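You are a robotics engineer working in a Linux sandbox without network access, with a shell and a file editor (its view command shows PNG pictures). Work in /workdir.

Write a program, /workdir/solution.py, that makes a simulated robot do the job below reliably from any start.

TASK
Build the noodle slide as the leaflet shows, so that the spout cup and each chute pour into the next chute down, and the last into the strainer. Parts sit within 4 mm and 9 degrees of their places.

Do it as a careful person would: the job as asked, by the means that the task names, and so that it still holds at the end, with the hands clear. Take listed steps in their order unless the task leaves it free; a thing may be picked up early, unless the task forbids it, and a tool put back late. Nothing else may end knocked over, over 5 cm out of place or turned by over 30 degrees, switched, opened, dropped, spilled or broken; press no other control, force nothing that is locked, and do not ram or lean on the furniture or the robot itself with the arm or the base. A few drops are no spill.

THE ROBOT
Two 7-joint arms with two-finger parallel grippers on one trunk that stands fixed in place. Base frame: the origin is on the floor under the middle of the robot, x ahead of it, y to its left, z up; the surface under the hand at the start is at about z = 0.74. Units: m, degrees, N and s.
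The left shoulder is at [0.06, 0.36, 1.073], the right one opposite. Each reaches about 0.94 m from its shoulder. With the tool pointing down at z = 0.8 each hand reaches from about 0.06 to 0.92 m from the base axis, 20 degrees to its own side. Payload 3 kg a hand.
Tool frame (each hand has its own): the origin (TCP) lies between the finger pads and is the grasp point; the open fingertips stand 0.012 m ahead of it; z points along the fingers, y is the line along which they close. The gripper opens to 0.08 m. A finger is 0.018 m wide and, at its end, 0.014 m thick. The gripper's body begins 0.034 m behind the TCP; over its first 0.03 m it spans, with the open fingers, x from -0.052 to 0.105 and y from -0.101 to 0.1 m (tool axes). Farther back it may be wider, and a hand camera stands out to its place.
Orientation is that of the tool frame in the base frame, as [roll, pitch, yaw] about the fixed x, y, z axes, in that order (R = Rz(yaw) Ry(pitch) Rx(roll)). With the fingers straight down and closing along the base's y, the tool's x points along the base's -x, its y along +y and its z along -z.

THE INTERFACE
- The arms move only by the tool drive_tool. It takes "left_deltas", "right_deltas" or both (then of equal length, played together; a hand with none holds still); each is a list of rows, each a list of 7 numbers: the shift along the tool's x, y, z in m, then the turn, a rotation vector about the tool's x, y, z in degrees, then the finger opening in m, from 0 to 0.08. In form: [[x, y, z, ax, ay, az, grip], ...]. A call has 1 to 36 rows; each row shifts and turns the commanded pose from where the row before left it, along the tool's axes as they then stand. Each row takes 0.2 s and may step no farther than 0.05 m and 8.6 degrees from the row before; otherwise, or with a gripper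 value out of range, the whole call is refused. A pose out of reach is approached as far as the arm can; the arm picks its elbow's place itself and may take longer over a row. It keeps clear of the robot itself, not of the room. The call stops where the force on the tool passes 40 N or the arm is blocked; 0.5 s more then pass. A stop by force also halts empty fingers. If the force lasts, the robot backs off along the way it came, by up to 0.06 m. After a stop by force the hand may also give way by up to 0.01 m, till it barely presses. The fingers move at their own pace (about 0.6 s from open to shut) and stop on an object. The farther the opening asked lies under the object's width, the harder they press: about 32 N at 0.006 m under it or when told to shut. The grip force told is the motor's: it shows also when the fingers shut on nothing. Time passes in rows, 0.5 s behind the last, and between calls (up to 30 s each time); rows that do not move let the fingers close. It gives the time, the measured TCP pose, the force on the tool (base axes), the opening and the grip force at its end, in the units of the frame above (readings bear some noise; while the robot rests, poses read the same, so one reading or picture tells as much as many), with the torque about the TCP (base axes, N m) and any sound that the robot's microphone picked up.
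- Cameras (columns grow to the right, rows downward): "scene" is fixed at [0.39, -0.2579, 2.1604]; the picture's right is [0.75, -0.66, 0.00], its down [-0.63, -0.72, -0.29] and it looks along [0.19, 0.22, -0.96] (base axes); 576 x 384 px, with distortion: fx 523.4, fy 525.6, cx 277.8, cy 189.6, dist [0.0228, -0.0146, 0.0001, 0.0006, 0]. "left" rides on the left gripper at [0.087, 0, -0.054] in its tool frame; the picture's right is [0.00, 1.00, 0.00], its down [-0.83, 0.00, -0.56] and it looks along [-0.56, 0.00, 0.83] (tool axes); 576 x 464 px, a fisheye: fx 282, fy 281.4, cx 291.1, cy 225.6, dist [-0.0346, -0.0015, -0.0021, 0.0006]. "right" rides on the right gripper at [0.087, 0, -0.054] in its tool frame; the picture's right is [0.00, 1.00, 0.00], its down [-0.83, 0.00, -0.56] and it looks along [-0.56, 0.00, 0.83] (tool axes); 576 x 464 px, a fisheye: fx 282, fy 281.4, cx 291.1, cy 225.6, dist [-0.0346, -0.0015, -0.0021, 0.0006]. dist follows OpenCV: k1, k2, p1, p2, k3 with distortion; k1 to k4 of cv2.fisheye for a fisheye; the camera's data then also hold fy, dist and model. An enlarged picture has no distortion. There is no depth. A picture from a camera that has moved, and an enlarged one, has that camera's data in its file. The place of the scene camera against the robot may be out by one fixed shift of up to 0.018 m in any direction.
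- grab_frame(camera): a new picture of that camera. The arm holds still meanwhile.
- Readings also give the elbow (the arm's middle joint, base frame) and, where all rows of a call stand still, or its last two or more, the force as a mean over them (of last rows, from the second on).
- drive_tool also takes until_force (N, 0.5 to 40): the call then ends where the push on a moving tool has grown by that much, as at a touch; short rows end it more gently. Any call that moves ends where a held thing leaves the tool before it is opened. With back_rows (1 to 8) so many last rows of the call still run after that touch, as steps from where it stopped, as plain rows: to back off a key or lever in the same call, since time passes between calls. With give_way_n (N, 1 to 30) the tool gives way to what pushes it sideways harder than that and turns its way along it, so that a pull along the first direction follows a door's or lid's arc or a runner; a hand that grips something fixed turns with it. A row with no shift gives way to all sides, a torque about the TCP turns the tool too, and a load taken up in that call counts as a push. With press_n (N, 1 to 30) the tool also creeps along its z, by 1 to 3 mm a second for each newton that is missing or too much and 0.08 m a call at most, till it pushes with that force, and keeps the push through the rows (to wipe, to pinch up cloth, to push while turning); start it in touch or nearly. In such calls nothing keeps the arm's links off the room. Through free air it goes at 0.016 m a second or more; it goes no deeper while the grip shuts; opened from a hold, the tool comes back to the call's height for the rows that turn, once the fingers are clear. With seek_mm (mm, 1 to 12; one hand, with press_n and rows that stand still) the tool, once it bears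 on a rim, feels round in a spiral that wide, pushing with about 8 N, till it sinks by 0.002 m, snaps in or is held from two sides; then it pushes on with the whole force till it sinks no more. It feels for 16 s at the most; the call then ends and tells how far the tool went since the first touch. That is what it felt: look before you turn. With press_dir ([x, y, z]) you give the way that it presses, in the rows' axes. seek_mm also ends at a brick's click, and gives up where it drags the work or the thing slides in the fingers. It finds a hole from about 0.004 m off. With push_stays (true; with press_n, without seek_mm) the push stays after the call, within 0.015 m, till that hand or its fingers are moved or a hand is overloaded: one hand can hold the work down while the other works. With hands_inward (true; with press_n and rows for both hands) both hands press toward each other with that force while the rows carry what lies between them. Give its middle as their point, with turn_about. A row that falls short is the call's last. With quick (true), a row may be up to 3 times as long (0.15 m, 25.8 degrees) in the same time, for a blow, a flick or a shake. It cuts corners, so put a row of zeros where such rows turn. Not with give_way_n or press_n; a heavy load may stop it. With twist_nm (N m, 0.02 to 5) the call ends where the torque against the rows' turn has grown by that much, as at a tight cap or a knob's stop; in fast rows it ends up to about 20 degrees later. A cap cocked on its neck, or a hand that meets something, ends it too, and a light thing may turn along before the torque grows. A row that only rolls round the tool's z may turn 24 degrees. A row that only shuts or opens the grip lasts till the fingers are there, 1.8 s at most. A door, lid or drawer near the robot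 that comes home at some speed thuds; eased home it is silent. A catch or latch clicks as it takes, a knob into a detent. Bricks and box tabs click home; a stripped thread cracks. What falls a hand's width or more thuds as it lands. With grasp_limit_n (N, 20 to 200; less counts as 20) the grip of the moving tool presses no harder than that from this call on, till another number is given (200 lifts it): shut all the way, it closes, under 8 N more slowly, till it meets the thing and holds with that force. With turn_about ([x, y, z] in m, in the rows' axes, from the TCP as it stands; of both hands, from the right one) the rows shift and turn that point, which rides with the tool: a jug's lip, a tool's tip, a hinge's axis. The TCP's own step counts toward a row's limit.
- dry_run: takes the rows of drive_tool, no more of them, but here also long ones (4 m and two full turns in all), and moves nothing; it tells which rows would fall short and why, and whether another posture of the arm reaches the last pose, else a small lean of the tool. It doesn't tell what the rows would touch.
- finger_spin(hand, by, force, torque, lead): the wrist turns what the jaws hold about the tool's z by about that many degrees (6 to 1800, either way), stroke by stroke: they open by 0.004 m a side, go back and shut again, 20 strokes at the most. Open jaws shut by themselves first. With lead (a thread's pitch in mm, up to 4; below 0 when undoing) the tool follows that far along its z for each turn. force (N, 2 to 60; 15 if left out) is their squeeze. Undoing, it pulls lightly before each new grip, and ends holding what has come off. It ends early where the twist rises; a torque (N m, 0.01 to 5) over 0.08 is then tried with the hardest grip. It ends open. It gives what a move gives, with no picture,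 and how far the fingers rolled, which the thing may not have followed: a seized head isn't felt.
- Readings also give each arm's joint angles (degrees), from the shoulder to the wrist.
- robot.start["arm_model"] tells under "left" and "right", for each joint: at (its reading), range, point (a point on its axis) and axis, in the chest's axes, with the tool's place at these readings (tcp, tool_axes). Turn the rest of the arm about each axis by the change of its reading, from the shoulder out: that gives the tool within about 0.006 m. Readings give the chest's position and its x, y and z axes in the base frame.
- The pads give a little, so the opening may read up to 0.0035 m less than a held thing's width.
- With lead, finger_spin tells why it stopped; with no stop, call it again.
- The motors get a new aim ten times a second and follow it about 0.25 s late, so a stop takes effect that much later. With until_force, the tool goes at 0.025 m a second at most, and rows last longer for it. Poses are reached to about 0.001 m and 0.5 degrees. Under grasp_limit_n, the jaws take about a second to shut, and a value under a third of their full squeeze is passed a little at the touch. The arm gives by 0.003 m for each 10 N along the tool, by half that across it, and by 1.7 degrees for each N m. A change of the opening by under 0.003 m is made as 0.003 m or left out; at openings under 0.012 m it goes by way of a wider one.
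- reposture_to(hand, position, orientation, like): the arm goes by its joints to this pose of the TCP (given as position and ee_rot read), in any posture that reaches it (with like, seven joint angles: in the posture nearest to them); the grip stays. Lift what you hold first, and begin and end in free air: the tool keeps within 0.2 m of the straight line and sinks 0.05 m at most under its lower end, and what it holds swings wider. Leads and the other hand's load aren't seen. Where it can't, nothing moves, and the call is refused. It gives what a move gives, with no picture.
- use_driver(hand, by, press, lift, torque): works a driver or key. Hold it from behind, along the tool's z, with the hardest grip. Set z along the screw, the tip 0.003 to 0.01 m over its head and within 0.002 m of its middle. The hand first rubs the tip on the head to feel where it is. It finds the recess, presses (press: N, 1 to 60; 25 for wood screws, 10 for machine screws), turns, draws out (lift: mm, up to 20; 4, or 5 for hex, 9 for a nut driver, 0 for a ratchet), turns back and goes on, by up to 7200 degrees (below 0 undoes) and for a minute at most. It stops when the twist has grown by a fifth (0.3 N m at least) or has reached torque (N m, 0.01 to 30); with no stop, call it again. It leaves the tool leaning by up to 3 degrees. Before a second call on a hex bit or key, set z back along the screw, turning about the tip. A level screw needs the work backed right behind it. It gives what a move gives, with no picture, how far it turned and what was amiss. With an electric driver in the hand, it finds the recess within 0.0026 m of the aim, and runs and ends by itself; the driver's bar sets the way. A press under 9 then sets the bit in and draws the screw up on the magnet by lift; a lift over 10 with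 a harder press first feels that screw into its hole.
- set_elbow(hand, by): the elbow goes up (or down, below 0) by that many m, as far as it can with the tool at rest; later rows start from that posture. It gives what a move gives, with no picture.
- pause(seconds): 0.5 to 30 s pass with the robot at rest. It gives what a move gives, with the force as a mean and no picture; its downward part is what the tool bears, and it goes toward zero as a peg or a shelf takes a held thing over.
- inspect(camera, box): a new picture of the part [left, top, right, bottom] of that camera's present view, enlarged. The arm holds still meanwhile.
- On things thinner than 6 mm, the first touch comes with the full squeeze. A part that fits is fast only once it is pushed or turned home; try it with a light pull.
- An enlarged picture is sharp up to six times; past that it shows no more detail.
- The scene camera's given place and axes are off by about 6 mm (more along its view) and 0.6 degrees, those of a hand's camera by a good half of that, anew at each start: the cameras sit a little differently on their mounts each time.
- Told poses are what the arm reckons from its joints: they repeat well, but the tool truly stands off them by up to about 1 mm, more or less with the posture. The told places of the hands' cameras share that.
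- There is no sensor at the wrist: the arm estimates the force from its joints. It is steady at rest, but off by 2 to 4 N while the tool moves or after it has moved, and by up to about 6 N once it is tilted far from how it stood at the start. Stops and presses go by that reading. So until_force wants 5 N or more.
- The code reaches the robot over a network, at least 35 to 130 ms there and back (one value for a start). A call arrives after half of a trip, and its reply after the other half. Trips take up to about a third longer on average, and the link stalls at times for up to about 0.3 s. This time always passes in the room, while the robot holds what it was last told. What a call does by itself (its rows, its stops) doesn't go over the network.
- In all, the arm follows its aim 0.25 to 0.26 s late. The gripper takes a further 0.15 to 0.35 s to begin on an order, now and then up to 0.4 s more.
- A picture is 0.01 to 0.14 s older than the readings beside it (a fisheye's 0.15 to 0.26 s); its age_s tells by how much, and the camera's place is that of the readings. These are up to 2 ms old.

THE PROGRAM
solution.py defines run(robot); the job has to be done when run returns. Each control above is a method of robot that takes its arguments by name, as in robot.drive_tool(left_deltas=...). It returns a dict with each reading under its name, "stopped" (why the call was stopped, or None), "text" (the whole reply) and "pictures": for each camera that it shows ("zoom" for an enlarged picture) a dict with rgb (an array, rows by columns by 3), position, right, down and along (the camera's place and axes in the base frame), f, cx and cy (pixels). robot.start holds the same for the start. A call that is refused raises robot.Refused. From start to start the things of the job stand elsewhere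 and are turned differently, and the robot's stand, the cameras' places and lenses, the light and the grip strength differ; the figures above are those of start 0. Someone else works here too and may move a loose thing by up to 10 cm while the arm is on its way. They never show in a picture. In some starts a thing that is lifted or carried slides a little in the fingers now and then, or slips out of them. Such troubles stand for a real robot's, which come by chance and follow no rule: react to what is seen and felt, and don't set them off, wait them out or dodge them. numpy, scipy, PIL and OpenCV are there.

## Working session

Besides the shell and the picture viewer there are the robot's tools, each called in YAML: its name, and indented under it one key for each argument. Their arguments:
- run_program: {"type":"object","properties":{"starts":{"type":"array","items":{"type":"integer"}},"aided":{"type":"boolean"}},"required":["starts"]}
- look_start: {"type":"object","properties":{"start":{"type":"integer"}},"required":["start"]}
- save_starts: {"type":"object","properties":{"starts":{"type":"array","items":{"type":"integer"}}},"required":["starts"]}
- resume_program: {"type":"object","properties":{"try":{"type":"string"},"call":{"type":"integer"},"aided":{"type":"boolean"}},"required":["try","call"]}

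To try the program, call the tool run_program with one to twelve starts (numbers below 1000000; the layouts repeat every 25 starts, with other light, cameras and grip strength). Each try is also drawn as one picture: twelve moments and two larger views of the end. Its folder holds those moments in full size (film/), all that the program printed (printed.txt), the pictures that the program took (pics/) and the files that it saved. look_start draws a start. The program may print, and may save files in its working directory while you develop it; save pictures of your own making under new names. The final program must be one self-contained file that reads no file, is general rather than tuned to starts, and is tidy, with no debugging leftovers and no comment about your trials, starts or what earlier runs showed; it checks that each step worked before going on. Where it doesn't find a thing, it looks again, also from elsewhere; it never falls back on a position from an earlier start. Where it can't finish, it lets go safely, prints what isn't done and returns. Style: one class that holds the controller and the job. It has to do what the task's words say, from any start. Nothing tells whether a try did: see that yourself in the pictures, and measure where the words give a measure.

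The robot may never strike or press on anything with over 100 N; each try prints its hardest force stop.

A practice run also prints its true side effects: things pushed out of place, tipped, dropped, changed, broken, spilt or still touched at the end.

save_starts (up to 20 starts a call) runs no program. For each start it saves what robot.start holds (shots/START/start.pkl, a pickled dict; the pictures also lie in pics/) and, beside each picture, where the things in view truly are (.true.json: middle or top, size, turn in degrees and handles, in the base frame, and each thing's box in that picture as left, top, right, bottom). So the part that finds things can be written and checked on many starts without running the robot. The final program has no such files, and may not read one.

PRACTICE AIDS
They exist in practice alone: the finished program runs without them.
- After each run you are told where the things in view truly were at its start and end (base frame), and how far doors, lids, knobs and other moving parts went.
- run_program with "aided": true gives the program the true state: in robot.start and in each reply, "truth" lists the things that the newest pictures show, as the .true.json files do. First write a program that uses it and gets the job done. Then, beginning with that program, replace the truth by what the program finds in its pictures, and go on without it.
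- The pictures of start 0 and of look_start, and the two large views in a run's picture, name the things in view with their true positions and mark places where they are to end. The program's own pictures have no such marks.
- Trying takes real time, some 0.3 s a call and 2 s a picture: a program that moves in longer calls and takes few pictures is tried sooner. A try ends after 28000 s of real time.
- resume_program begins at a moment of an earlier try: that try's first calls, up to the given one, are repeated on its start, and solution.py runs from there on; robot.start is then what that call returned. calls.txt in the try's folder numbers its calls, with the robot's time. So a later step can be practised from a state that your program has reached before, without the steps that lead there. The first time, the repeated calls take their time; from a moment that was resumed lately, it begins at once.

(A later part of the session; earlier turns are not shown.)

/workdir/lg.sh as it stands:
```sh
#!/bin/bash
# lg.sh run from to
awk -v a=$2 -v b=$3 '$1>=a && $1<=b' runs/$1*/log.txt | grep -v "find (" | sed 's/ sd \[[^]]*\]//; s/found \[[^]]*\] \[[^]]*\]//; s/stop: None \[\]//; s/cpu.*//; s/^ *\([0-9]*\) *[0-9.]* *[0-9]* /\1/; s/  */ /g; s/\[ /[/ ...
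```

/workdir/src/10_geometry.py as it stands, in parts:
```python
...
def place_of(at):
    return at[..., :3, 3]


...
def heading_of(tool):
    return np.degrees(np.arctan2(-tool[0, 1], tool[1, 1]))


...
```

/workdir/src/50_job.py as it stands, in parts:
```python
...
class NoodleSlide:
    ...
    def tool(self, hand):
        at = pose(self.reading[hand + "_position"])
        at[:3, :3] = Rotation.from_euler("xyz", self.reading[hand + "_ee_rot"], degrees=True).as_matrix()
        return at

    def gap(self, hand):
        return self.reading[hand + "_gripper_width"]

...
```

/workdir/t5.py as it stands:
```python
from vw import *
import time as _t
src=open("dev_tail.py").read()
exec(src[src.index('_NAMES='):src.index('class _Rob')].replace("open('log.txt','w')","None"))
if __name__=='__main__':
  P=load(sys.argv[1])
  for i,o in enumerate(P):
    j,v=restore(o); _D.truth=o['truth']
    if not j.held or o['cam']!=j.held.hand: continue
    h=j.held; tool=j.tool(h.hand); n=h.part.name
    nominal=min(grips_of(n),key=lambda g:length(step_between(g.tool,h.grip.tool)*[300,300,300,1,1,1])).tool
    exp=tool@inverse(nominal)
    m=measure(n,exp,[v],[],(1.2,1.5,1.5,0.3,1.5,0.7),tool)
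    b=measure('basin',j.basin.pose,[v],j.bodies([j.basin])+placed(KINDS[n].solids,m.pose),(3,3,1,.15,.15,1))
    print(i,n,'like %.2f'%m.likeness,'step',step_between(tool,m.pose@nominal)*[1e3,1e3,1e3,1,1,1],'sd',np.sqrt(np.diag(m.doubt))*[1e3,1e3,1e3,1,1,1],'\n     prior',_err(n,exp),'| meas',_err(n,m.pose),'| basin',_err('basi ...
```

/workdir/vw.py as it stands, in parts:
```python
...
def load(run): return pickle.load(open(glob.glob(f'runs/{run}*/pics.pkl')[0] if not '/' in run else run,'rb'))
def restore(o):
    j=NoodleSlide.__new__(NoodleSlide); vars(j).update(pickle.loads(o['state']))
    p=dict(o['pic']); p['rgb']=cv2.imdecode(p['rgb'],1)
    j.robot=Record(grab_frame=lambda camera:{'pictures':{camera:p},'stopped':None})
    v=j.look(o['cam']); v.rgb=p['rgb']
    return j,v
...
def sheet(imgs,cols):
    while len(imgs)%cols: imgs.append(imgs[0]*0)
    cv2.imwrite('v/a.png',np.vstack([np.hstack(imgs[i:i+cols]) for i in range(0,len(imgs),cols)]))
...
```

```bash
cd /workdir && ./lg.sh 038_start227 36 60 230; sed -n 54,62p runs/038_start227/calls.txt | cut -c1-260
```

```text
36 drive right 3 {'uf': 7} [816.3 -341.7 784.6] F [-0.9 -1.1 0.5] w 0.0624 N 0.1 
38 fetch w 43.4 err [0.3 0. 0.4] yaw -30.4 lean 0.2/1 
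38 ##DROPS {'strainer': 62, 'dish': 62}
38 plan pump right final=True effort 0.0 tilt 0 open 62/44 along -0 
40 PIC 13 right
40 fit1 pump like 0.34 share 0.68 step [-0.6 0.3 0. 0.4 0.8 0.] err [-1. 0.2 1.2] yaw -29.8 lean 1.0/1
40 fit1 basin like 0.54 share 0.74 step [0.4 -0.6 -0.1 0.1 0.1 -0.4] err [-1.3 0.4 -0.1] yaw -0.2 lean 0.2/0
42 drive right 1 {'uf': 6} [631.8 122.4 805.5] F [-1.5 0.3 0.] w 0.0434 N 31.7 stop: force [] 
43 drive right 2 {'press_n': 7} [631.8 122.6 805.6] F [-3.7 -1. 5.3] w 0.0434 N 32.2 
44 drive right 2 {'press_n': 7} [631.8 122.8 805.7] F [-3. -0.9 8.2] w 0.0434 N 31.5 
45 drive right 2 {'press_n': 7} [631.7 122.8 805.8] F [-3.1 -2.3 4.4] w 0.0434 N 32.2 
46 drive right 2 {'press_n': 7} [632. 122.7 805.7] F [-3.9 -1.3 4.5] w 0.0434 N 31.5 
47 drive right 2 {'press_n': 7} [631.9 122.7 805.6] F [-5.8 -2.2 6.8] w 0.0434 N 32.7 
48 drive right 2 {'press_n': 7} [631.9 122.9 805.5] F [-4.3 -1.6 8.5] w 0.0434 N 32.5 
49 drive right 2 {'press_n': 7} [631.7 122.8 805.3] F [-4.3 -2.2 5.3] w 0.0434 N 32.4 
50 drive right 2 {'press_n': 7} [631.8 122.9 805.] F [-2.4 0.5 4.4] w 0.0434 N 31.6 
51 drive right 2 {'press_n': 7} [631.5 122.8 804.7] F [-2.9 -2.3 4.9] w 0.0434 N 32.0 
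52 drive right 2 {'press_n': 7} [631.8 122.7 804.2] F [-4.4 -2.2 7.3] w 0.0434 N 32.1 
53 drive right 2 {'press_n': 7} [632. 122.7 803.6] F [-1.7 0.7 6.] w 0.0434 N 32.0 
54 drive right 2 {'press_n': 7} [631.6 122.3 800.] F [-1.1 0.8 -1.7] w 0.0434 N 32.0 
55 drive right 4 {'press_n': 9} [632. 122.9 792.7] F [-4.8 -3.6 10.4] w 0.0434 N 31.7 
55 lower twist 60 gap 0.7 err [-0.9 -0.4 0.] yaw -0.2 lean 0.2/1 
56 !!MOVED water pump [8. 0. 44.] to [0.641, 0.123, 0.824] yaw -88.0 -88.0 tilt 1 foot 0.796 [('right', [0.6314, 0.1229, 0.8364]), ('left', [0.6815, 0.5036, 1.122])]
57 !!MOVED water pump [0. 0. 6.] to [0.641, 0.123, 0.83] yaw -88.0 -88.0 tilt 1 foot 0.802 [('right', [0.6313, 0.1231, 0.8427]), ('left', [0.6815, 0.5038, 1.1219])]
58 PIC 14 right
58 fit1 pump like 0.02 share 1.00 step [0.6 4.9 3.6 -1.4 6.1 1.6] err [-3.2 3.3 -46.4] yaw -28.3 lean 6.3/1
58 deliver RAISES ("the pump isn't where it was")
59 !!MOVED water pump [47. -116. 198.] to [0.688, 0.007, 1.028] yaw -88.0 -15.0 tilt 10 foot 0.996 [('right', [0.6836, -0.0001, 1.0406]), ('left', [0.6815, 0.5036, 1.1219])]
60 PIC 15 right
54 115.6 s drive_tool
55 116.9 s drive_tool
56 118.9 s drive_tool
57 120.1 s drive_tool
58 120.2 s grab_frame
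59 124.0 s drive_tool
60 124.0 s grab_frame
61 128.5 s drive_tool
62 128.6 s grab_frame
```

```bash
cd /workdir && cat > t34.py <<'E'
from t5 import *
P=load('038_start227'); imgs=[]
for i in (13,14,15):
    j,v=restore(P[i]); print(i,j.gap('right'),j.reading['right_finger_force'],j.opening,j.reading['right_ft_force'],[ (x['centre'],x['yaw'],x['tilt']) for x in P[i]['truth'] if 'pump' in x['name']], place_of(j.tool('right')),heading_of(j.tool('right')))
    imgs.append(cv2.resize(v.rgb[180:440,140:440,::-1].copy(),None,fx=2,fy=2,interpolation=cv2.INTER_CUBIC))
sheet(imgs,3)
E
python3 t34.py
```

```text
13 0.0434 31.9 {'right': 0.0, 'left': 0.08} [-1.1, 0.9, -2.7] [([0.633, 0.122, 0.829], -148.0, 1)] [0.63 0.12 0.84] 32.198603742269675
14 0.0624 0.0 {'right': 0.0625, 'left': 0.08} [-2.3, 1.0, -2.0] [([0.641, 0.123, 0.83], -88.0, 1)] [0.63 0.12 0.84] 91.70139635343573
15 0.0624 0.0 {'right': 0.0625, 'left': 0.08} [-1.6, 2.0, -3.8] [([0.688, 0.007, 1.028], -15.0, 10)] [ 0.68 -0.    1.04] 165.1479050849839
```

View /workdir/v/a.png

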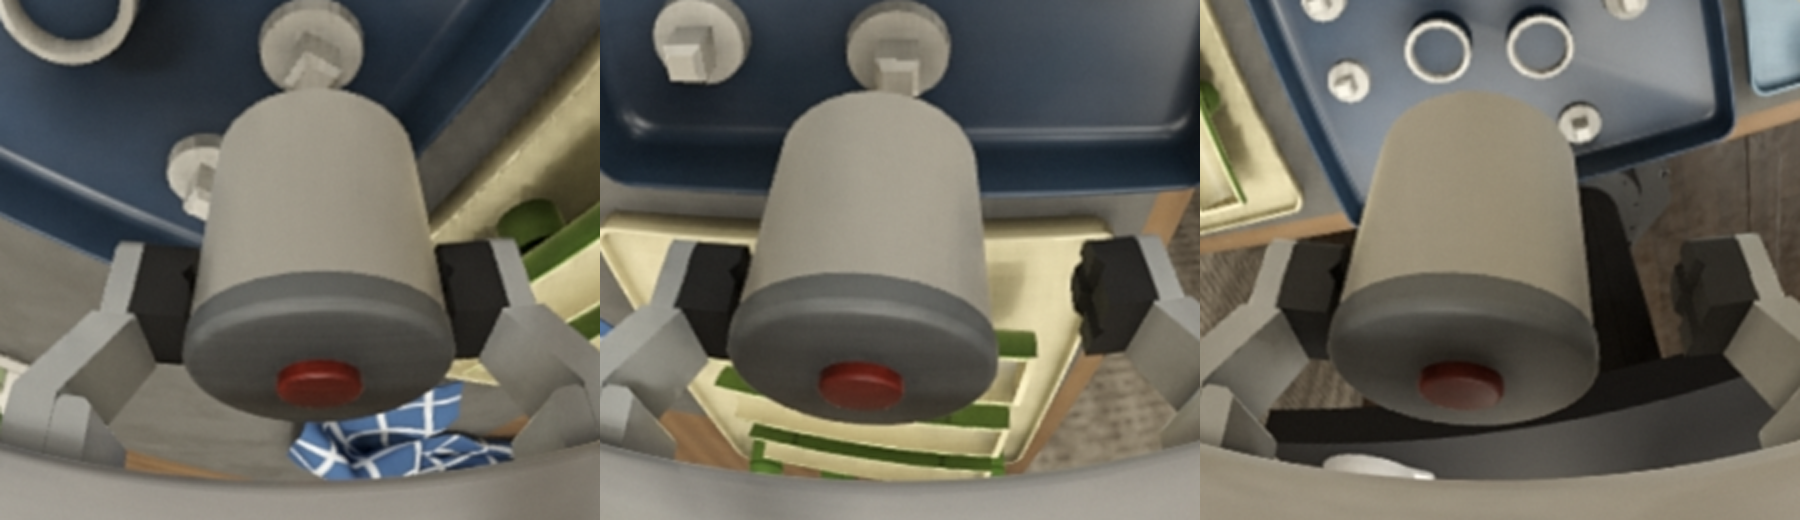

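```bash
cd /workdir && cat > solution.py <<'E'
import numpy as np
def run(robot):
    def show(t,o):
        T={x['name']:x for x in o.get('truth') or []}
        print(t,round(o['clock'],1),o['right_position'],o['right_ft_force'],o['right_gripper_width'],o['right_finger_force'],[(T[n]['centre'],T[n]['yaw'],T[n]['tilt']) for n in ('water pump','noodle basin') if n in T])
    show('start',robot.start)
    show('open',robot.drive_tool(right_deltas=[[0,0,0,0,0,0,0.0625]]))
    show('pause',robot.pause(seconds=1))
    show('up5',robot.drive_tool(right_deltas=[[0,0,-0.008,0,0,0,0.0625]]))
    show('up40',robot.drive_tool(right_deltas=[[0,0,-0.04,0,0,0,0.0625]]))
E
```

```text
(no output)
```

resume_program:
  try: "038_start227"
  call: 55
  aided: true

```text
start 227: the program ran to its end; ended at 122 s after 4 calls; force stops 0; side effects: slide pump is still touched; picture: runs/039_start227/film.png
truly, at the start (base frame, m): noodle basin middle [0.767, 0.012, 0.756], turned -87.0 degrees; shortest pillar middle [0.73, 0.473, 0.769], turned 3.0 degrees; short pillar middle [0.674, 0.471, 0.793], turned 3.0 degrees; tall pillar middle [0.618, 0.468, 0.818], turned 3.0 degrees; tallest pillar middle [0.562, 0.466, 0.836], turned 3.0 degrees; bamboo chute middle [0.654, 0.249, 0.77], turned 3.0 degrees; bamboo chute middle [0.651, 0.324, 0.77], turned 3.0 degrees; bamboo chute middle [0.647, 0.4, 0.77], turned 3.0 degrees; spout cup middle [0.819, -0.221, 0.775], turned -52.0 degrees; spout cup lid middle [0.726, -0.326, 0.756], turned 91.0 degrees; water pump middle [0.816, -0.342, 0.771], turned -56.0 degrees; noodle strainer middle [0.65, -0.212, 0.764], turned -27.0 degrees; relish dish middle [0.567, -0.231, 0.757], turned 93.0 degrees; relish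 dish middle [0.616, -0.322, 0.757], turned -177.0 degrees; blue tray middle [0.695, -0.27, 0.747], turned -90.0 degrees; yellow t-shirt middle [0.885, -0.508, 0.772], its own corners (two of the hem, then the upper outer ends) [[0.879, -0.429, 0.741], [0.888, -0.502, 0.741], [0.786, -0.557, 0.741], [0.961, -0.454, 0.741]], the middle of its top edge [0.861, -0.592, 0.745], 20% lying open
truly, at the end (base frame, m): noodle basin middle [0.635, 0.013, 0.756], turned -89.0 degrees; shortest pillar middle [0.73, 0.473, 0.769], turned 3.0 degrees; short pillar middle [0.674, 0.471, 0.793], turned 3.0 degrees; tall pillar middle [0.618, 0.468, 0.818], turned 3.0 degrees; tallest pillar middle [0.562, 0.466, 0.836], turned 3.0 degrees; bamboo chute middle [0.654, 0.249, 0.77], turned 3.0 degrees; bamboo chute middle [0.651, 0.324, 0.77], turned 3.0 degrees; bamboo chute middle [0.647, 0.4, 0.77], turned 3.0 degrees; spout cup middle [0.819, -0.221, 0.775], turned -52.0 degrees; spout cup lid middle [0.726, -0.326, 0.756], turned 91.0 degrees; water pump middle [0.641, 0.123, 0.822], turned -88.0 degrees; noodle strainer middle [0.65, -0.212, 0.764], turned -27.0 degrees; relish dish middle [0.567, -0.231, 0.757], turned 93.0 degrees; relish dish middle [0.616, -0.322, 0.757], turned -177.0 degrees; cream tray middle [0.651, 0.355, 0.747], turned 3.0 degrees; blue tray middle [0.695, -0.27, 0.747], turned -90.0 degrees
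start 116.9 [0.6318, 0.1229, 0.7927] [-4.8, -3.6, 10.4] 0.0434 31.8 [([0.633, 0.123, 0.78], -88.0, 1), ([0.633, 0.012, 0.756], -88.0, 0)]
open 119.0 [0.6308, 0.1228, 0.7921] [-2.6, 0.0, 0.1] 0.0619 0.0 [([0.639, 0.123, 0.782], -88.0, 7), ([0.635, 0.012, 0.756], -88.0, 0)]
pause 120.5 [0.6309, 0.1228, 0.7921] [-2.6, -0.1, 0.1] 0.0621 0.0 [([0.639, 0.123, 0.782], -88.0, 7), ([0.635, 0.012, 0.756], -88.0, 0)]
up5 121.3 [0.6316, 0.1225, 0.7941] [-2.0, -0.5, -2.8] 0.0624 0.1 [([0.639, 0.123, 0.784], -88.0, 6), ([0.635, 0.013, 0.756], -89.0, 0)]
up40 122.2 [0.6316, 0.1224, 0.8345] [-1.0, 1.4, -2.2] 0.0624 0.0 [([0.641, 0.123, 0.822], -88.0, 1), ([0.635, 0.013, 0.756], -89.0, 0)]
```

```bash
cd /workdir && cat > solution.py <<'E'
import numpy as np
def run(robot):
    def show(t,o):
        T={x['name']:x for x in o.get('truth') or []}
        print(t,round(o['clock'],1),o['right_position'],o['right_ft_force'],o['right_gripper_width'],o['right_finger_force'],[(T[n]['centre'],T[n]['yaw'],T[n]['tilt']) for n in ('water pump','noodle basin') if n in T])
    D=lambda *r,**k: robot.drive_tool(right_deltas=[list(x) for x in r],**k)
    w=0.0625
    show('open',D((0,0,0,0,0,0,w),(0,0,-.025,0,0,0,w),(0,0,-.025,0,0,0,w)))
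    show('shut',D((0,0,0,0,0,0,0),(0,0,0,0,0,0,0)))
    show('down',D((0,0,.03,0,0,0,0),(0,0,.022,0,0,0,0),until_force=6))
    show('open',D((0,0,0,0,0,0,w)))
    show('shut',D((0,0,0,0,0,0,0),(0,0,0,0,0,0,0)))
    show('open little',D((0,0,0,0,0,0,0.049)))
    show('twist',D((0,0,0,0,0,8,0.049),(0,0,0,0,0,8,0.049),(0,0,0,0,0,0,0.049)))
    show('twist',D((0,0,0,0,0,-8,0.049),(0,0,0,0,0,-8,0.049),(0,0,0,0,0,0,0.049)))
    show('open',D((0,0,0,0,0,0,w)))
    show('down4',D((0,0,0.004,0,0,0,w),(0,0,0,0,0,0,w)))
    show('up',D((0,0,-.025,0,0,0,w),(0,0,-.025,0,0,0,w)))
E
```

```text
(no output)
```

resume_program:
  try: "038_start227"
  call: 55
  aided: true

```text
start 227: the program ran to its end; ended at 132 s after 11 calls; force stops 0; side effects: slide pump is still touched; picture: runs/040_start227/film.png
truly, at the start (base frame, m): noodle basin middle [0.767, 0.012, 0.756], turned -87.0 degrees; shortest pillar middle [0.73, 0.473, 0.769], turned 3.0 degrees; short pillar middle [0.674, 0.471, 0.793], turned 3.0 degrees; tall pillar middle [0.618, 0.468, 0.818], turned 3.0 degrees; tallest pillar middle [0.562, 0.466, 0.836], turned 3.0 degrees; bamboo chute middle [0.654, 0.249, 0.77], turned 3.0 degrees; bamboo chute middle [0.651, 0.324, 0.77], turned 3.0 degrees; bamboo chute middle [0.647, 0.4, 0.77], turned 3.0 degrees; spout cup middle [0.819, -0.221, 0.775], turned -52.0 degrees; spout cup lid middle [0.726, -0.326, 0.756], turned 91.0 degrees; water pump middle [0.816, -0.342, 0.771], turned -56.0 degrees; noodle strainer middle [0.65, -0.212, 0.764], turned -27.0 degrees; relish dish middle [0.567, -0.231, 0.757], turned 93.0 degrees; relish dish middle [0.616, -0.322, 0.757], turned -177.0 degrees; blue tray middle [0.695, -0.27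, 0.747], turned -90.0 degrees; yellow t-shirt middle [0.885, -0.508, 0.772], its own corners (two of the hem, then the upper outer ends) [[0.879, -0.429, 0.741], [0.888, -0.502, 0.741], [0.786, -0.557, 0.741], [0.961, -0.454, 0.741]], the middle of its top edge [0.861, -0.592, 0.745], 20% lying open
truly, at the end (base frame, m): noodle basin middle [0.635, 0.013, 0.756], turned -89.0 degrees; shortest pillar middle [0.73, 0.473, 0.769], turned 3.0 degrees; short pillar middle [0.674, 0.471, 0.793], turned 3.0 degrees; tall pillar middle [0.618, 0.468, 0.818], turned 3.0 degrees; tallest pillar middle [0.562, 0.466, 0.836], turned 3.0 degrees; bamboo chute middle [0.654, 0.249, 0.77], turned 3.0 degrees; bamboo chute middle [0.651, 0.324, 0.77], turned 3.0 degrees; bamboo chute middle [0.647, 0.4, 0.77], turned 3.0 degrees; spout cup middle [0.819, -0.221, 0.775], turned -52.0 degrees; spout cup lid middle [0.726, -0.326, 0.756], turned 91.0 degrees; water pump middle [0.64, 0.123, 0.84], turned -88.0 degrees; noodle strainer middle [0.65, -0.212, 0.764], turned -27.0 degrees; relish dish middle [0.567, -0.231, 0.757], turned 93.0 degrees; relish dish middle [0.616, -0.322, 0.757], turned -177.0 degrees; cream tray middle [0.651, 0.355, 0.747], turned 3.0 degrees; blue tray middle [0.695, -0.27, 0.747], turned -90.0 degrees
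open 118.5 [0.6311, 0.1228, 0.8356] [-1.2, 0.8, -2.9] 0.0624 0.0 [([0.641, 0.123, 0.823], -88.0, 1), ([0.635, 0.013, 0.756], -89.0, 0)]
shut 120.4 [0.6315, 0.1224, 0.836] [-1.8, 1.6, -1.3] 0.0437 31.5 [([0.632, 0.122, 0.823], -88.0, 1), ([0.635, 0.013, 0.756], -89.0, 0)]
down 122.5 [0.6318, 0.123, 0.8074] [-1.0, 1.5, -1.4] 0.0437 31.8 [([0.632, 0.123, 0.795], -88.0, 1), ([0.635, 0.013, 0.756], -89.0, 0)]
open 123.9 [0.6318, 0.123, 0.8069] [-0.8, 1.6, -1.7] 0.0627 0.0 [([0.641, 0.123, 0.794], -88.0, 2), ([0.635, 0.013, 0.756], -89.0, 0)]
shut 125.8 [0.6319, 0.123, 0.8075] [-1.3, 1.0, -1.4] 0.0437 32.0 [([0.632, 0.123, 0.795], -88.0, 0), ([0.635, 0.013, 0.756], -89.0, 0)]
open little 126.9 [0.6318, 0.123, 0.807] [-0.9, 1.8, -2.7] 0.0486 0.2 [([0.635, 0.123, 0.794], -88.0, 1), ([0.635, 0.013, 0.756], -89.0, 0)]
twist 128.1 [0.6313, 0.1228, 0.8067] [-1.1, 0.3, -2.0] 0.0486 0.3 [([0.634, 0.122, 0.794], -104.0, 1), ([0.635, 0.013, 0.756], -89.0, 0)]
twist 129.3 [0.6313, 0.1227, 0.8071] [-0.2, 2.1, -1.7] 0.0486 0.1 [([0.634, 0.123, 0.795], -88.0, 1), ([0.635, 0.013, 0.756], -89.0, 0)]
open 130.4 [0.6315, 0.1228, 0.8069] [0.0, 1.7, -1.4] 0.0627 0.0 [([0.641, 0.123, 0.794], -88.0, 1), ([0.635, 0.013, 0.756], -89.0, 0)]
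down4 131.4 [0.6312, 0.1229, 0.8037] [-1.7, 0.5, -1.6] 0.0624 0.1 [([0.64, 0.123, 0.792], -88.0, 4), ([0.635, 0.013, 0.756], -89.0, 0)]
up 132.4 [0.6307, 0.1229, 0.8526] [-3.4, -0.4, -4.2] 0.0627 0.0 [([0.64, 0.123, 0.84], -88.0, 1), ([0.635, 0.013, 0.756], -89.0, 0)]
```

```bash
cd /workdir && cat > solution.py <<'E'
import numpy as np
def run(robot):
    def show(t,o):
        T={x['name']:x for x in o.get('truth') or []}
        print(t,round(o['clock'],1),o['right_position'],o['right_ft_force'],o['right_gripper_width'],o['right_finger_force'],[(T[n]['centre'],T[n]['yaw'],T[n]['tilt']) for n in ('water pump','noodle basin') if n in T])
    D=lambda *r,**k: robot.drive_tool(right_deltas=[list(x) for x in r],**k)
    w=0.0625; n=0.05
    robot.inspect(camera='right',box=[170,280,270,380])
    show('open little',D((0,0,0,0,0,0,n)))
    robot.inspect(camera='right',box=[170,280,270,380])
    show('down',D((0,0,.008,0,0,0,n),(0,0,0,0,0,0,n)))
    robot.inspect(camera='right',box=[170,280,270,380])
    show('open',D((0,0,0,0,0,0,w)))
    robot.inspect(camera='right',box=[170,280,270,380])
    show('open',D((0,0,0,0,0,0,0.08)))
    show('up',D((0,0,-.025,0,0,0,.08),(0,0,-.025,0,0,0,.08)))
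E
```

```text
(no output)
```

resume_program:
  try: "038_start227"
  call: 55
  aided: true

```text
start 227: the program ran to its end; ended at 125 s after 9 calls; force stops 0; side effects: slide pump is still touched; picture: runs/041_start227/film.png
truly, at the start (base frame, m): noodle basin middle [0.767, 0.012, 0.756], turned -87.0 degrees; shortest pillar middle [0.73, 0.473, 0.769], turned 3.0 degrees; short pillar middle [0.674, 0.471, 0.793], turned 3.0 degrees; tall pillar middle [0.618, 0.468, 0.818], turned 3.0 degrees; tallest pillar middle [0.562, 0.466, 0.836], turned 3.0 degrees; bamboo chute middle [0.654, 0.249, 0.77], turned 3.0 degrees; bamboo chute middle [0.651, 0.324, 0.77], turned 3.0 degrees; bamboo chute middle [0.647, 0.4, 0.77], turned 3.0 degrees; spout cup middle [0.819, -0.221, 0.775], turned -52.0 degrees; spout cup lid middle [0.726, -0.326, 0.756], turned 91.0 degrees; water pump middle [0.816, -0.342, 0.771], turned -56.0 degrees; noodle strainer middle [0.65, -0.212, 0.764], turned -27.0 degrees; relish dish middle [0.567, -0.231, 0.757], turned 93.0 degrees; relish dish middle [0.616, -0.322, 0.757], turned -177.0 degrees; blue tray middle [0.695, -0.27, 0.747], turned -90.0 degrees; yellow t-shirt middle [0.885, -0.508, 0.772], its own corners (two of the hem, then the upper outer ends) [[0.879, -0.429, 0.741], [0.888, -0.502, 0.741], [0.786, -0.557, 0.741], [0.961, -0.454, 0.741]], the middle of its top edge [0.861, -0.592, 0.745], 20% lying open
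truly, at the end (base frame, m): noodle basin middle [0.642, 0.014, 0.756], turned -91.0 degrees; shortest pillar middle [0.73, 0.473, 0.769], turned 3.0 degrees; short pillar middle [0.674, 0.471, 0.793], turned 3.0 degrees; tall pillar middle [0.618, 0.468, 0.818], turned 3.0 degrees; tallest pillar middle [0.562, 0.466, 0.836], turned 3.0 degrees; bamboo chute middle [0.654, 0.249, 0.77], turned 3.0 degrees; bamboo chute middle [0.651, 0.324, 0.77], turned 3.0 degrees; bamboo chute middle [0.647, 0.4, 0.77], turned 3.0 degrees; spout cup middle [0.819, -0.221, 0.775], turned -52.0 degrees; spout cup lid middle [0.726, -0.326, 0.756], turned 91.0 degrees; water pump middle [0.65, 0.124, 0.815], turned -90.0 degrees; noodle strainer middle [0.65, -0.212, 0.764], turned -27.0 degrees; relish dish middle [0.567, -0.231, 0.757], turned 93.0 degrees; relish dish middle [0.616, -0.322, 0.757], turned -177.0 degrees; cream tray middle [0.651, 0.355, 0.747], turned 3.0 degrees; blue tray middle [0.695, -0.27, 0.747], turned -90.0 degrees
open little 119.0 [0.6315, 0.1229, 0.7923] [-1.3, 0.7, -1.0] 0.0502 0.0 [([0.634, 0.123, 0.781], -88.0, 4), ([0.633, 0.012, 0.756], -88.0, 0)]
down 120.1 [0.6342, 0.1235, 0.7904] [-4.2, -2.7, 18.4] 0.0502 0.1 [([0.636, 0.123, 0.781], -88.0, 8), ([0.633, 0.012, 0.756], -88.0, 0)]
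open 122.6 [0.633, 0.1233, 0.7909] [-4.0, 1.2, -1.5] 0.0619 0.2 [([0.64, 0.124, 0.781], -89.0, 7), ([0.636, 0.013, 0.756], -89.0, 0)]
open 123.8 [0.6334, 0.1235, 0.7906] [-4.2, 1.1, -2.1] 0.0793 0.1 [([0.649, 0.125, 0.781], -90.0, 7), ([0.642, 0.014, 0.756], -91.0, 0)]
up 124.8 [0.6318, 0.1228, 0.8279] [-2.8, 0.6, -3.6] 0.0798 0.0 [([0.65, 0.124, 0.815], -90.0, 0), ([0.642, 0.014, 0.756], -91.0, 0)]
```

```bash
cd /workdir && ls runs/041_start227/pics | head -20; python3 - <<'E'
import cv2,glob,numpy as np
fs=sorted(glob.glob('/workdir/runs/041_start227/pics/*zoom*.png'))[-4:]
I=[cv2.resize(cv2.imread(f),(420,420)) for f in fs]
I=[np.uint8(255*(i/255.)**0.55) for i in I]
cv2.imwrite('/workdir/v/a.png',np.hstack(I))
E
```

```text
072_zoom.json
072_zoom.png
074_zoom.json
074_zoom.png
076_zoom.json
076_zoom.png
079_zoom.json
079_zoom.png
```

View /workdir/v/a.png

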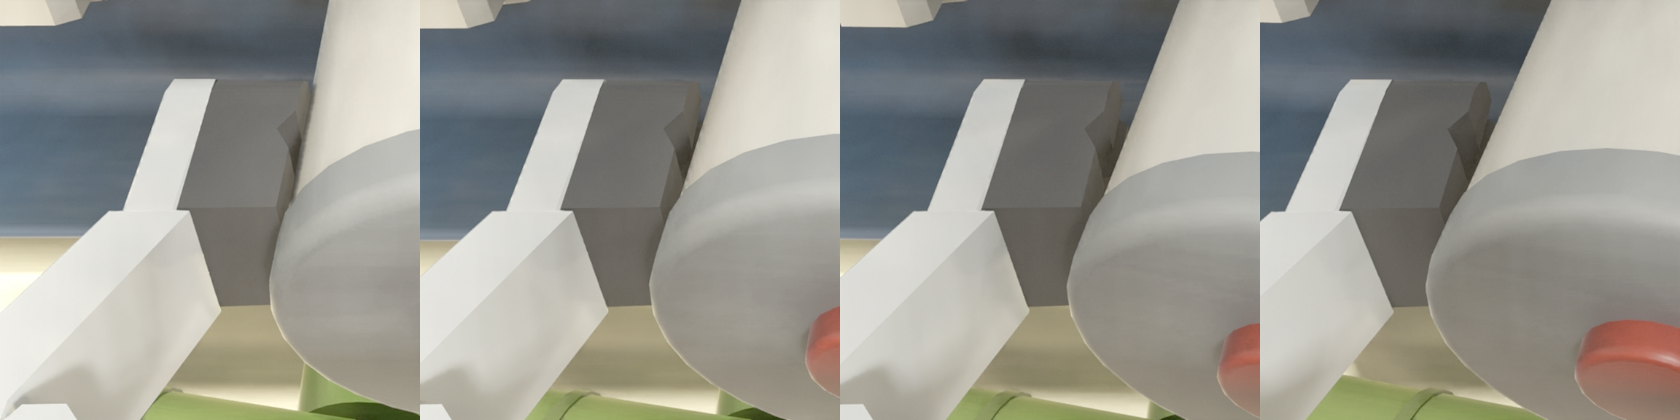

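```bash
cd /workdir && grep -n "RAISES\|!!\|DROP\|find ('\(pump\|dish\|str\)\|plan" runs/038_start227/log.txt | sed 's/\[(.right.*//; s/RuntimeError//' | cut -c1-170 | awk -F'[ :]+' '$2>168' | head -16; echo; ./lg.sh 038_start128 100 143 200 | grep -v "^[0-9]* *drive"
```

```text
309: 173  397.8   548   plan dish right final=True effort 0.1 tilt -10 open 61/43 along 0 cpu 0.0
318: 179  405.5   565  plan dish right final=True effort 0.0 tilt -10 open 61/43 along 0 cpu 0.1
324: 185  417.8   584  ##DROP dish 62
325: 186  421.1   588  !!MOVED relish dish [ 19. -16. -59.] to [0.627, -0.342, 0.757] yaw -149.0 -130.0 tilt 180 foot 0.744 
334: 193  441.4   613   find ('dish', ([0.62, -0.327, 0.751], 'err [-1.1  3.4  7.1] yaw 0.0 lean 79.2/180')) cpu 0.6
336: 193  441.4   614  plan None cpu 1.1
337: 193  441.4   615  plan_clearing lid cpu 0.6
349: 204  466.9   648  plan None cpu 0.8
350: 204  466.9   648  plan_clearing RAISES ('there is no way to bring the dish to its seat')
351: 204  466.9   648  plan None cpu 0.9
352: 204  466.9   648  plan_clearing RAISES ('there is no way to bring the dish to its seat')
353: 204  466.9   649  plan None cpu 0.9
354: 204  466.9   649  plan_clearing RAISES ('there is no way to bring the dish to its seat')
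355: 204  466.9   650  plan None cpu 0.9
356: 204  466.9   650  plan_clearing RAISES ('there is no way to bring the dish to its seat')
357: 204  466.9   651  plan None cpu 0.9

100 PIC 23 right
100 fit1 dish like 0.66 share 1.00 step [-1.1 0.8 0.3 0.5 0. 0.] err [-0. -0.5 0.3] yaw 0.0 lean 0.5/0
100 deliver ==== open 9 
100 plan shortest pillar left final=True effort 1.3 tilt -50 open 30/12 along 0 
103 set_elbow {'hand': 'left', 'by': 0.1} None
104 PIC 24 left
104 fit1 shortest pillar like 0.53 share 0.99 step [-4.6 6.1 -0. 0. -0. -0.8] err [0.4 -0.7 0.5] yaw 1.2 lean 0.0/0
104 exam shortest pillar like 0.53 share 1.00 step [-4.6 6.1 -0. 0. -0. -1.1] err [0.4 -0.7 0.5] yaw 0.9 lean 0.0/0
104 fetch RAISES ('the grip has to be planned anew')
104 plan shortest pillar left final=True effort 5.5 tilt 10 open 30/12 along 0 
106 set_elbow {'hand': 'left', 'by': 0.1} None
107 PIC 25 left
107 fit1 shortest pillar like 0.45 share 1.00 step [0.1 -0.2 -0. 0. -0. -0.4] err [0.4 -0.9 0.5] yaw 0.5 lean 0.0/0
107 exam shortest pillar like 0.45 share 1.00 step [0.1 -0.1 -0. 0.1 -0. -0.9] err [0.4 -0.9 0.5] yaw -0.0 lean 0.1/0
110 fetch w 11.3 err [0.5 -0.3 0.4] yaw -0.1 lean 0.2/0 
110 plan shortest pillar left final=True effort 5.5 tilt 10 open 30/12 along -1 
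112 PIC 26 left
112 fit1 shortest pillar like 0.45 share 0.49 step [0.6 -0.1 0. -0.1 -0.8 -0.] err [-0.2 0.3 -0.7] yaw -0.1 lean 0.9/0
112 fit1 basin like 0.41 share 0.39 step [-0.9 0.3 -0.3 -0. 0. -0.] err [-0.9 0.3 -0.3] yaw -0.2 lean 0.0/0
114 lower twist 0 gap 1.1 err [0.2 0.9 -0.3] yaw -0.2 lean 0.0/1 
116 PIC 27 left
116 fit1 shortest pillar like 0.56 share 1.00 step [-0.5 1.1 0.2 -0.2 0. -0.2] err [0.3 0. 0.2] yaw -0.4 lean 0.2/0
116 deliver ==== open 8 
116 plan chute left final=True effort 0.6 tilt -30 open 64/46 along 0 
118 PIC 28 left
118 fit1 chute like 0.31 share 1.00 step [-3. 6. 0. -0. 0.1 0.2] err [0.4 -0.2 0.1] yaw 0.4 lean 0.1/0
118 exam chute like 0.31 share 1.00 step [-3. 6. 0. -0. 0.1 0.2] err [0.4 -0.2 0.1] yaw 0.4 lean 0.1/0
118 fetch RAISES ('the grip has to be planned anew')
118 plan chute left final=True effort 2.9 tilt -30 open 54/46 along 0 
120 PIC 29 left
120 fetch RAISES ("the chute isn't where it was")
122 PIC 30 left
124 PIC 31 left
124 fit2 chute like 0.19 share 1.00 step [-1.8 0.2 -0. 0. -0. 0.] err [18.4 0.2 -0.1] yaw 0.6 lean 0.0/0
124 fit2 chute like 0.16 share 1.00 step [-1.3 0.1 0.7 -0. 0. 0.] err [-15. -0.3 2.] yaw -177.4 lean 0.0/0
124 fit2 chute like 0.18 share 1.00 step [-0.1 -0.1 0.4 -0. -0. 0.3] err [18.7 0.4 1.5] yaw -177.4 lean 0.0/0
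124 fit2 chute like 0.26 share 1.00 step [-1.8 -5.3 2.4 -7.2 4.1 1.5] err [-5.8 0. 1.] yaw -179.6 lean 19.0/0
124 fit2 chute like 0.25 share 0.96 step [-4.4 -4.3 0.1 -6. 6.1 2.9] err [-3. -0.1 3.7] yaw 179.5 lean 26.3/0
124 fit2 chute like 0.26 share 0.97 step [-4.4 -4.6 1.5 -5.3 7.8 1.] err [-2.8 0.5 4.5] yaw 179.4 lean 26.5/0
124 fit2 chute like 0.24 share 1.00 step [-0.8 -2.8 -0.3 -3.8 1.7 0.8] err [-1.5 0.6 6.7] yaw 177.8 lean 24.1/0
124 fit2 chute like 0.26 share 0.93 step [-2.1 0.6 -0.3 1.2 3.6 -1.2] err [-9.6 -5. 0.] yaw 177.3 lean 34.9/0
124 fit2 chute like 0.24 share 1.00 step [-4. -1.4 -2.6 -2.1 3.9 0.3] err [-0.7 -2. 2.6] yaw 177.8 lean 22.2/0
124 fit2 chute like 0.22 share 1.00 step [0.5 3.5 -1.2 4. 2.7 -0.5] err [-0.1 2. 3.7] yaw -179.1 lean 25.1/0
124 fit2 chute like 0.22 share 1.00 step [-0.3 0.4 1.1 0. 2.4 -0.4] err [9.5 -1.1 7.] yaw 7.3 lean 22.2/0
124 fit2 chute like 0.22 share 1.00 step [-1.4 0.2 -0.7 0.6 3.1 -0.7] err [11.9 -0.9 0.9] yaw 6.0 lean 24.6/0
124 look_for chute 
124 plan chute left final=True effort 1.2 tilt -30 open 64/46 along 0 
126 PIC 32 left
126 fit1 chute like 0.30 share 1.00 step [-0. 0.1 0. -0. 0.1 0.] err [0.4 -0.1 0.1] yaw 0.4 lean 0.1/0
126 exam chute like 0.30 share 1.00 step [-0. 0.1 0. -0. 0.1 0.] err [0.4 -0.1 0.1] yaw 0.4 lean 0.1/0
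129 fetch w 44.7 err [0.6 0.1 0.1] yaw 0.6 lean 0.2/0 
129 plan chute left final=True effort 1.4 tilt -30 open 64/46 along -0 
131 PIC 33 left
131 fit1 chute like 0.33 share 0.59 step [0.3 -0. 0.1 -0. -0.4 -0.1] err [-0.4 -0.3 1.1] yaw -0.2 lean 0.5/0
131 fit1 basin like 0.41 share 0.27 step [-1.1 -0.8 -0. 0. 0. -0.1] err [-0.7 -0.8 -0.] yaw -0.2 lean 0.0/0
131 fit1 shortest pillar like 0.04 share 0.00 step [0. 0. 0. 0. 0. -0.] err [1.1 0.9 0.] yaw -0.2 lean 0.0/0
131 fit1 shortest pillar like 0.04 share 0.00 step [0. 0. 0. 0. 0. -0.] err [1.1 0.9 0.] yaw -0.2 lean 0.0/0
133 lower twist 0 gap 0.4 err [-0.3 -0.7 -0.1] yaw -0.2 lean 0.0/0 
135 PIC 34 left
135 fit1 chute like 0.32 share 1.00 step [1.1 0.7 0.1 -0.4 -0.4 0.2] err [-0. -0.7 0.1] yaw 0.1 lean 0.6/0
135 deliver ==== open 7 
135 plan short pillar left final=True effort 0.2 tilt -10 open 30/12 along 0 
137 PIC 35 left
137 fetch RAISES ("the chute isn't where it was")
139 PIC 36 left
141 PIC 37 left
141 fit2 chute like 0.37 share 1.00 step [0.3 0.1 -0.7 0. -0. 0.8] err [0.5 -0.2 0.] yaw 0.6 lean 0.0/0
141 fit2 chute like 0.37 share 1.00 step [-0.2 0.6 0.1 0. -0. -0.2] err [0.5 -0.4 -0.3] yaw 0.5 lean 0.0/0
141 fit2 chute like 0.37 share 1.00 step [-0.8 0.2 -0.2 0. -0. 0.1] err [0.6 -0.4 -0.3] yaw 0.5 lean 0.0/0
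141 fit2 chute like 0.36 share 1.00 step [-0.3 -0.1 0.4 0.6 2.3 1.6] err [-0.3 -0.7 0.8] yaw 179.9 lean 15.9/0
141 fit2 chute like 0.25 share 1.00 step [2.6 0.6 -1.9 -0.5 0.8 1.8] err [3.7 1.5 2.4] yaw 178.3 lean 19.4/0
141 fit2 chute like 0.28 share 1.00 step [-5.9 -2.8 -0.7 -1.5 7.2 3.2] err [0. 0.4 2.9] yaw 177.6 lean 19.0/0
141 fit2 chute like 0.30 share 1.00 step [-3.9 -2.2 0.5 -2.1 5.2 3.6] err [-0.7 0.2 2.9] yaw 178.0 lean 20.0/0
141 fit2 chute like 0.24 share 1.00 step [1.4 1.3 0.3 1.3 -0.4 -0.8] err [-2.1 -3.2 -3.1] yaw 9.4 lean 14.5/0
141 fit2 chute like 0.14 share 0.87 step [-0.4 -0.7 1.2 -1. 2.8 1.2] err [-18.9 21.4 0.3] yaw 26.8 lean 31.6/0
141 fit2 chute like 0.26 share 1.00 step [-7.2 6.6 0.9 7.7 10.3 -5.9] err [2.2 -0.8 0.5] yaw 7.7 lean 11.9/0
141 fit2 chute like 0.15 share 1.00 step [-0.4 0.3 1.6 -0.4 1.6 -0.1] err [-33.7 -5.2 7.1] yaw 4.9 lean 23.8/0
141 fit2 chute like 0.23 share 1.00 step [-0.3 3.6 0.6 6.5 -0.7 -1.4] err [0.5 5.4 8.5] yaw 175.2 lean 23.4/0
141 look_for chute 
141 plan short pillar left final=True effort 0.3 tilt -10 open 30/12 along 0 
143 PIC 38 left
143 fit1 short pillar like 0.56 share 0.77 step [-5. 6.4 -0.1 0. 0. 0.4] err [0.1 -0.5 0.3] yaw 0.2 lean 0.1/0
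143 exam short pillar like 0.56 share 0.77 step [-5. 6.4 -0.1 0. 0. 0.4] err [0.1 -0.5 0.3] yaw 0.2 lean 0.1/0
143 fetch RAISES ('the grip has to be planned anew')
143 plan short pillar left final=True effort 1.0 tilt -20 open 30/12 along 0 
```

```bash
cd /workdir && ./lg.sh 038_start128 155 226 170 | grep -v "^[0-9]* *drive\|basin like\|set_elbow\|PIC"
```

```text
156 fit1 chute like 0.23 share 1.00 step [-0.8 1.6 -0.8 1.4 3.9 2.] err [-4.1 -0.5 3.4] yaw -178.5 lean 22.5/0
156 exam chute like 0.23 share 1.00 step [-0.8 1.6 -0.8 1.4 3.9 2.] err [-4.1 -0.5 3.4] yaw -178.5 lean 22.5/0
159 fetch w 44.9 err [-4. 0.3 3.9] yaw -179.2 lean 22.5/0 
159 plan chute left final=False effort 5.3 tilt -0 open 64/46 along 0 
162 fit1 chute like 0.21 share 0.56 step [-4. 0.6 1.1 0. 3.6 0.2] err [-0.6 -1.9 29.3] yaw -179.3 lean 3.9/23
165 lower twist 0 gap 3.6 err [-1.6 -1.9 21.6] yaw -179.3 lean 0.2/19 
166 !!MOVED bamboo chute [6. 7. -3.] to [0.706, 0.286, 0.77] yaw 55.0 55.0 tilt 0 foot 0.744 [('right', [0.6812, -0.4171, 1.1209]), ('left', [0.698, 0.278, 0.8353])]
166 deliver ==== open 6 
166 plan chute left final=True effort 0.3 tilt 10 open 64/46 along 0 
169 fit1 chute like 0.16 share 1.00 step [2.2 1. 0.1 0. -0. -3.1] err [-8. -11.3 0.7] yaw 177.7 lean 0.2/0
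169 exam chute like 0.16 share 1.00 step [2.2 1. 0.1 0. -0. -3.1] err [-8. -11.3 0.7] yaw 177.7 lean 0.2/0
172 fetch w 44.9 err [-8.2 -11.2 0.4] yaw 178.7 lean 0.1/0 
172 plan chute left final=True effort 0.3 tilt 10 open 64/46 along 0 
174 fit1 chute like 0.13 share 0.77 step [11.2 5.2 4.6 7.7 -13.9 0.7] err [9.8 -16.6 5.1] yaw 178.3 lean 15.7/0
174 fit1 short pillar like 0.04 share 0.00 step [0. 0. 0. 0. 0. -0.] err [-0.2 0.6 0.] yaw -0.2 lean 0.0/0
174 fit1 short pillar like 0.04 share 0.00 step [0. 0. 0. 0. 0. -0.] err [-0.2 0.6 0.] yaw -0.2 lean 0.0/0
174 lower RAISES ('the way down has to be planned anew')
174 deliver RAISES ('the way down has to be planned anew')
174 plan chute left final=False effort 6.1 tilt -9 open 64/46 along -1 
176 fit1 chute like 0.15 share 0.77 step [0.2 -0. 0.3 -0. 0.1 -0.3] err [-9.1 -17.6 19.7] yaw 179.7 lean 0.1/16
178 lower twist 0 gap 1.8 err [-9.5 -17.9 18.6] yaw 179.7 lean 0.2/16 
179 !!MOVED bamboo chute [2. 9. -3.] to [0.71, 0.304, 0.77] yaw 56.0 60.0 tilt 0 foot 0.744 [('right', [0.6811, -0.417, 1.121]), ('left', [0.7059, 0.2761, 0.8361])]
179 deliver ==== open 6 
179 plan chute left final=True effort 0.8 tilt 20 open 64/46 along 0 
181 fit1 chute like 0.16 share 1.00 step [2.6 -3.9 0.2 0. -0. -0.9] err [-16.1 -26.9 0.8] yaw 174.8 lean 0.2/0
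181 exam chute like 0.16 share 1.00 step [2.6 -3.9 0.2 0. -0. -0.9] err [-16.1 -26.9 0.8] yaw 174.8 lean 0.2/0
184 fetch w 44.7 err [-17.7 -25.9 1.] yaw 178.8 lean 0.3/1 
184 plan chute left final=True effort 0.7 tilt 20 open 64/46 along 0 
186 fit1 chute like 0.08 share 0.76 step [6.2 -0.1 8.5 -1.4 -6.5 0.4] err [14.3 -31.5 9.6] yaw 180.0 lean 6.4/1
186 deliver RAISES ("the short pillar isn't where it was")
193 fit3 chute like 0.61 share 1.00 step [-0.3 1.7 0.2 1.4 -0. -0.] err [1.2 -0.9 0.2] yaw -0.3 lean 1.4/0
193 fit3 dish like 0.47 share 1.00 step [-0.5 0.2 0.9 0.4 0.1 0.1] err [0.6 -0.2 0.9] yaw 0.0 lean 0.4/0
193 fit3 dish like 0.63 share 1.00 step [0.9 -0.2 0.2 0.5 0.3 -0.] err [0.5 0.4 0.2] yaw 0.0 lean 0.6/0
193 fit3 short pillar like 0.48 share 1.00 step [-1.1 0.3 1.2 0.1 0.3 -0.2] err [0.8 0.3 1.2] yaw -0.4 lean 0.3/0
193 fit3 pump like 0.43 share 1.00 step [-0.2 -0.2 0.7 -0.3 -0.1 -0.3] err [0.3 -0. 0.7] yaw 40.4 lean 0.3/0
193 fit3 strainer like 0.54 share 1.00 step [-1. -0.2 -0.6 0.2 0.7 0.2] err [0.4 -0.4 -0.6] yaw 0.0 lean 0.8/0
193 check_slide 
194 plan chute left final=False effort 7.1 tilt 14 open 64/46 along -2 
196 fit1 chute like 0.08 share 0.76 step [0.3 0.7 0.4 0.1 -0.5 -0.4] err [-10. -33.2 14.2] yaw 178.7 lean 0.5/7
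199 lower twist 0 gap 5.5 err [-11.4 -33.7 10.4] yaw 178.8 lean 0.2/8 
200 !!MOVED bamboo chute [2. 3. -2.] to [0.647, 0.277, 0.77] yaw 72.0 71.0 tilt 0 foot 0.744 [('right', [0.6789, -0.4184, 1.1188]), ('left', [0.632, 0.2447, 0.832])]
200 deliver ==== open 6 
200 plan chute left final=True effort 1.4 tilt 20 open 64/46 along 0 
202 fit1 chute like 0.14 share 1.00 step [-0.6 -0.1 -0. 0. -0. -3.] err [-13.3 -36. 0.3] yaw 176.8 lean 0.2/0
202 exam chute like 0.14 share 1.00 step [-0.6 -0.1 -0. 0. -0. -3.] err [-13.3 -36. 0.3] yaw 176.8 lean 0.2/0
205 fetch w 44.9 err [-12.9 -36.4 0.2] yaw 177.9 lean 0.1/0 
205 plan chute left final=True effort 0.5 tilt 20 open 64/46 along 0 
207 fit1 chute like 0.08 share 0.78 step [4.1 1. 5.4 1.8 -4.1 2.3] err [16.7 -38. 6.5] yaw 179.5 lean 4.8/0
207 deliver RAISES ("the short pillar isn't where it was")
208 !!SLID bamboo chute [-0.5 2. 3.8] tilt 15 z 1.066
214 fit3 chute like 0.53 share 1.00 step [-0.2 0.6 0.8 0.1 0.3 0.3] err [0.8 -0.4 0.8] yaw 0.0 lean 0.3/0
214 fit3 dish like 0.50 share 1.00 step [-0.5 0.2 1.3 0.3 0.2 0.1] err [0.7 -0.2 1.3] yaw 0.0 lean 0.3/0
214 fit3 dish like 0.64 share 1.00 step [1. -0.1 1. 0.3 0.1 -0.] err [0.6 0.5 1.] yaw 0.0 lean 0.3/0
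214 fit3 short pillar like 0.50 share 1.00 step [-1. 0.2 1.9 -0.1 0.5 -0.1] err [0.7 0.1 1.9] yaw -0.4 lean 0.5/0
214 fit3 pump like 0.43 share 1.00 step [-0.5 -0.2 0.9 -0.4 0.1 -0.1] err [0.5 -0.1 0.9] yaw 40.6 lean 0.4/0
214 fit3 strainer like 0.57 share 1.00 step [-0.5 -0.3 1. -0.2 0.1 -0.1] err [0.5 -0.1 1.] yaw 0.0 lean 0.2/0
214 check_slide 
215 plan chute left final=False effort 8.3 tilt 16 open 64/46 along -1 
217 fit1 chute like 0.07 share 0.78 step [-14.9 -0.2 2.7 -0.4 1.6 1.1] err [-15.4 -20.7 9.] yaw -177.3 lean 2.0/1
217 lower RAISES ('the way down has to be planned anew')
217 deliver RAISES ('the way down has to be planned anew')
217 plan chute left final=True effort 1.7 tilt 17 open 64/46 along 13 
219 fit1 chute like 0.05 share 0.78 step [2.3 -1.1 1. -0.3 -3.2 0.4] err [7.4 -25.3 13.3] yaw -176.9 lean 3.3/3
219 fit1 short pillar like 0.04 share 0.00 step [0. -0. 0. 0. 0. -0.] err [0. 0.1 0.] yaw -0.3 lean 0.0/0
219 fit1 short pillar like 0.04 share 0.00 step [0. -0. 0. 0. 0. -0.] err [0. 0.1 0.] yaw -0.3 lean 0.0/0
221 !!SLID bamboo chute [-0.4 1.4 3.1] tilt 5 z 0.83
225 lower RAISES ("the chute didn't sink into its place")
225 deliver RAISES ("the chute didn't sink into its place")
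```

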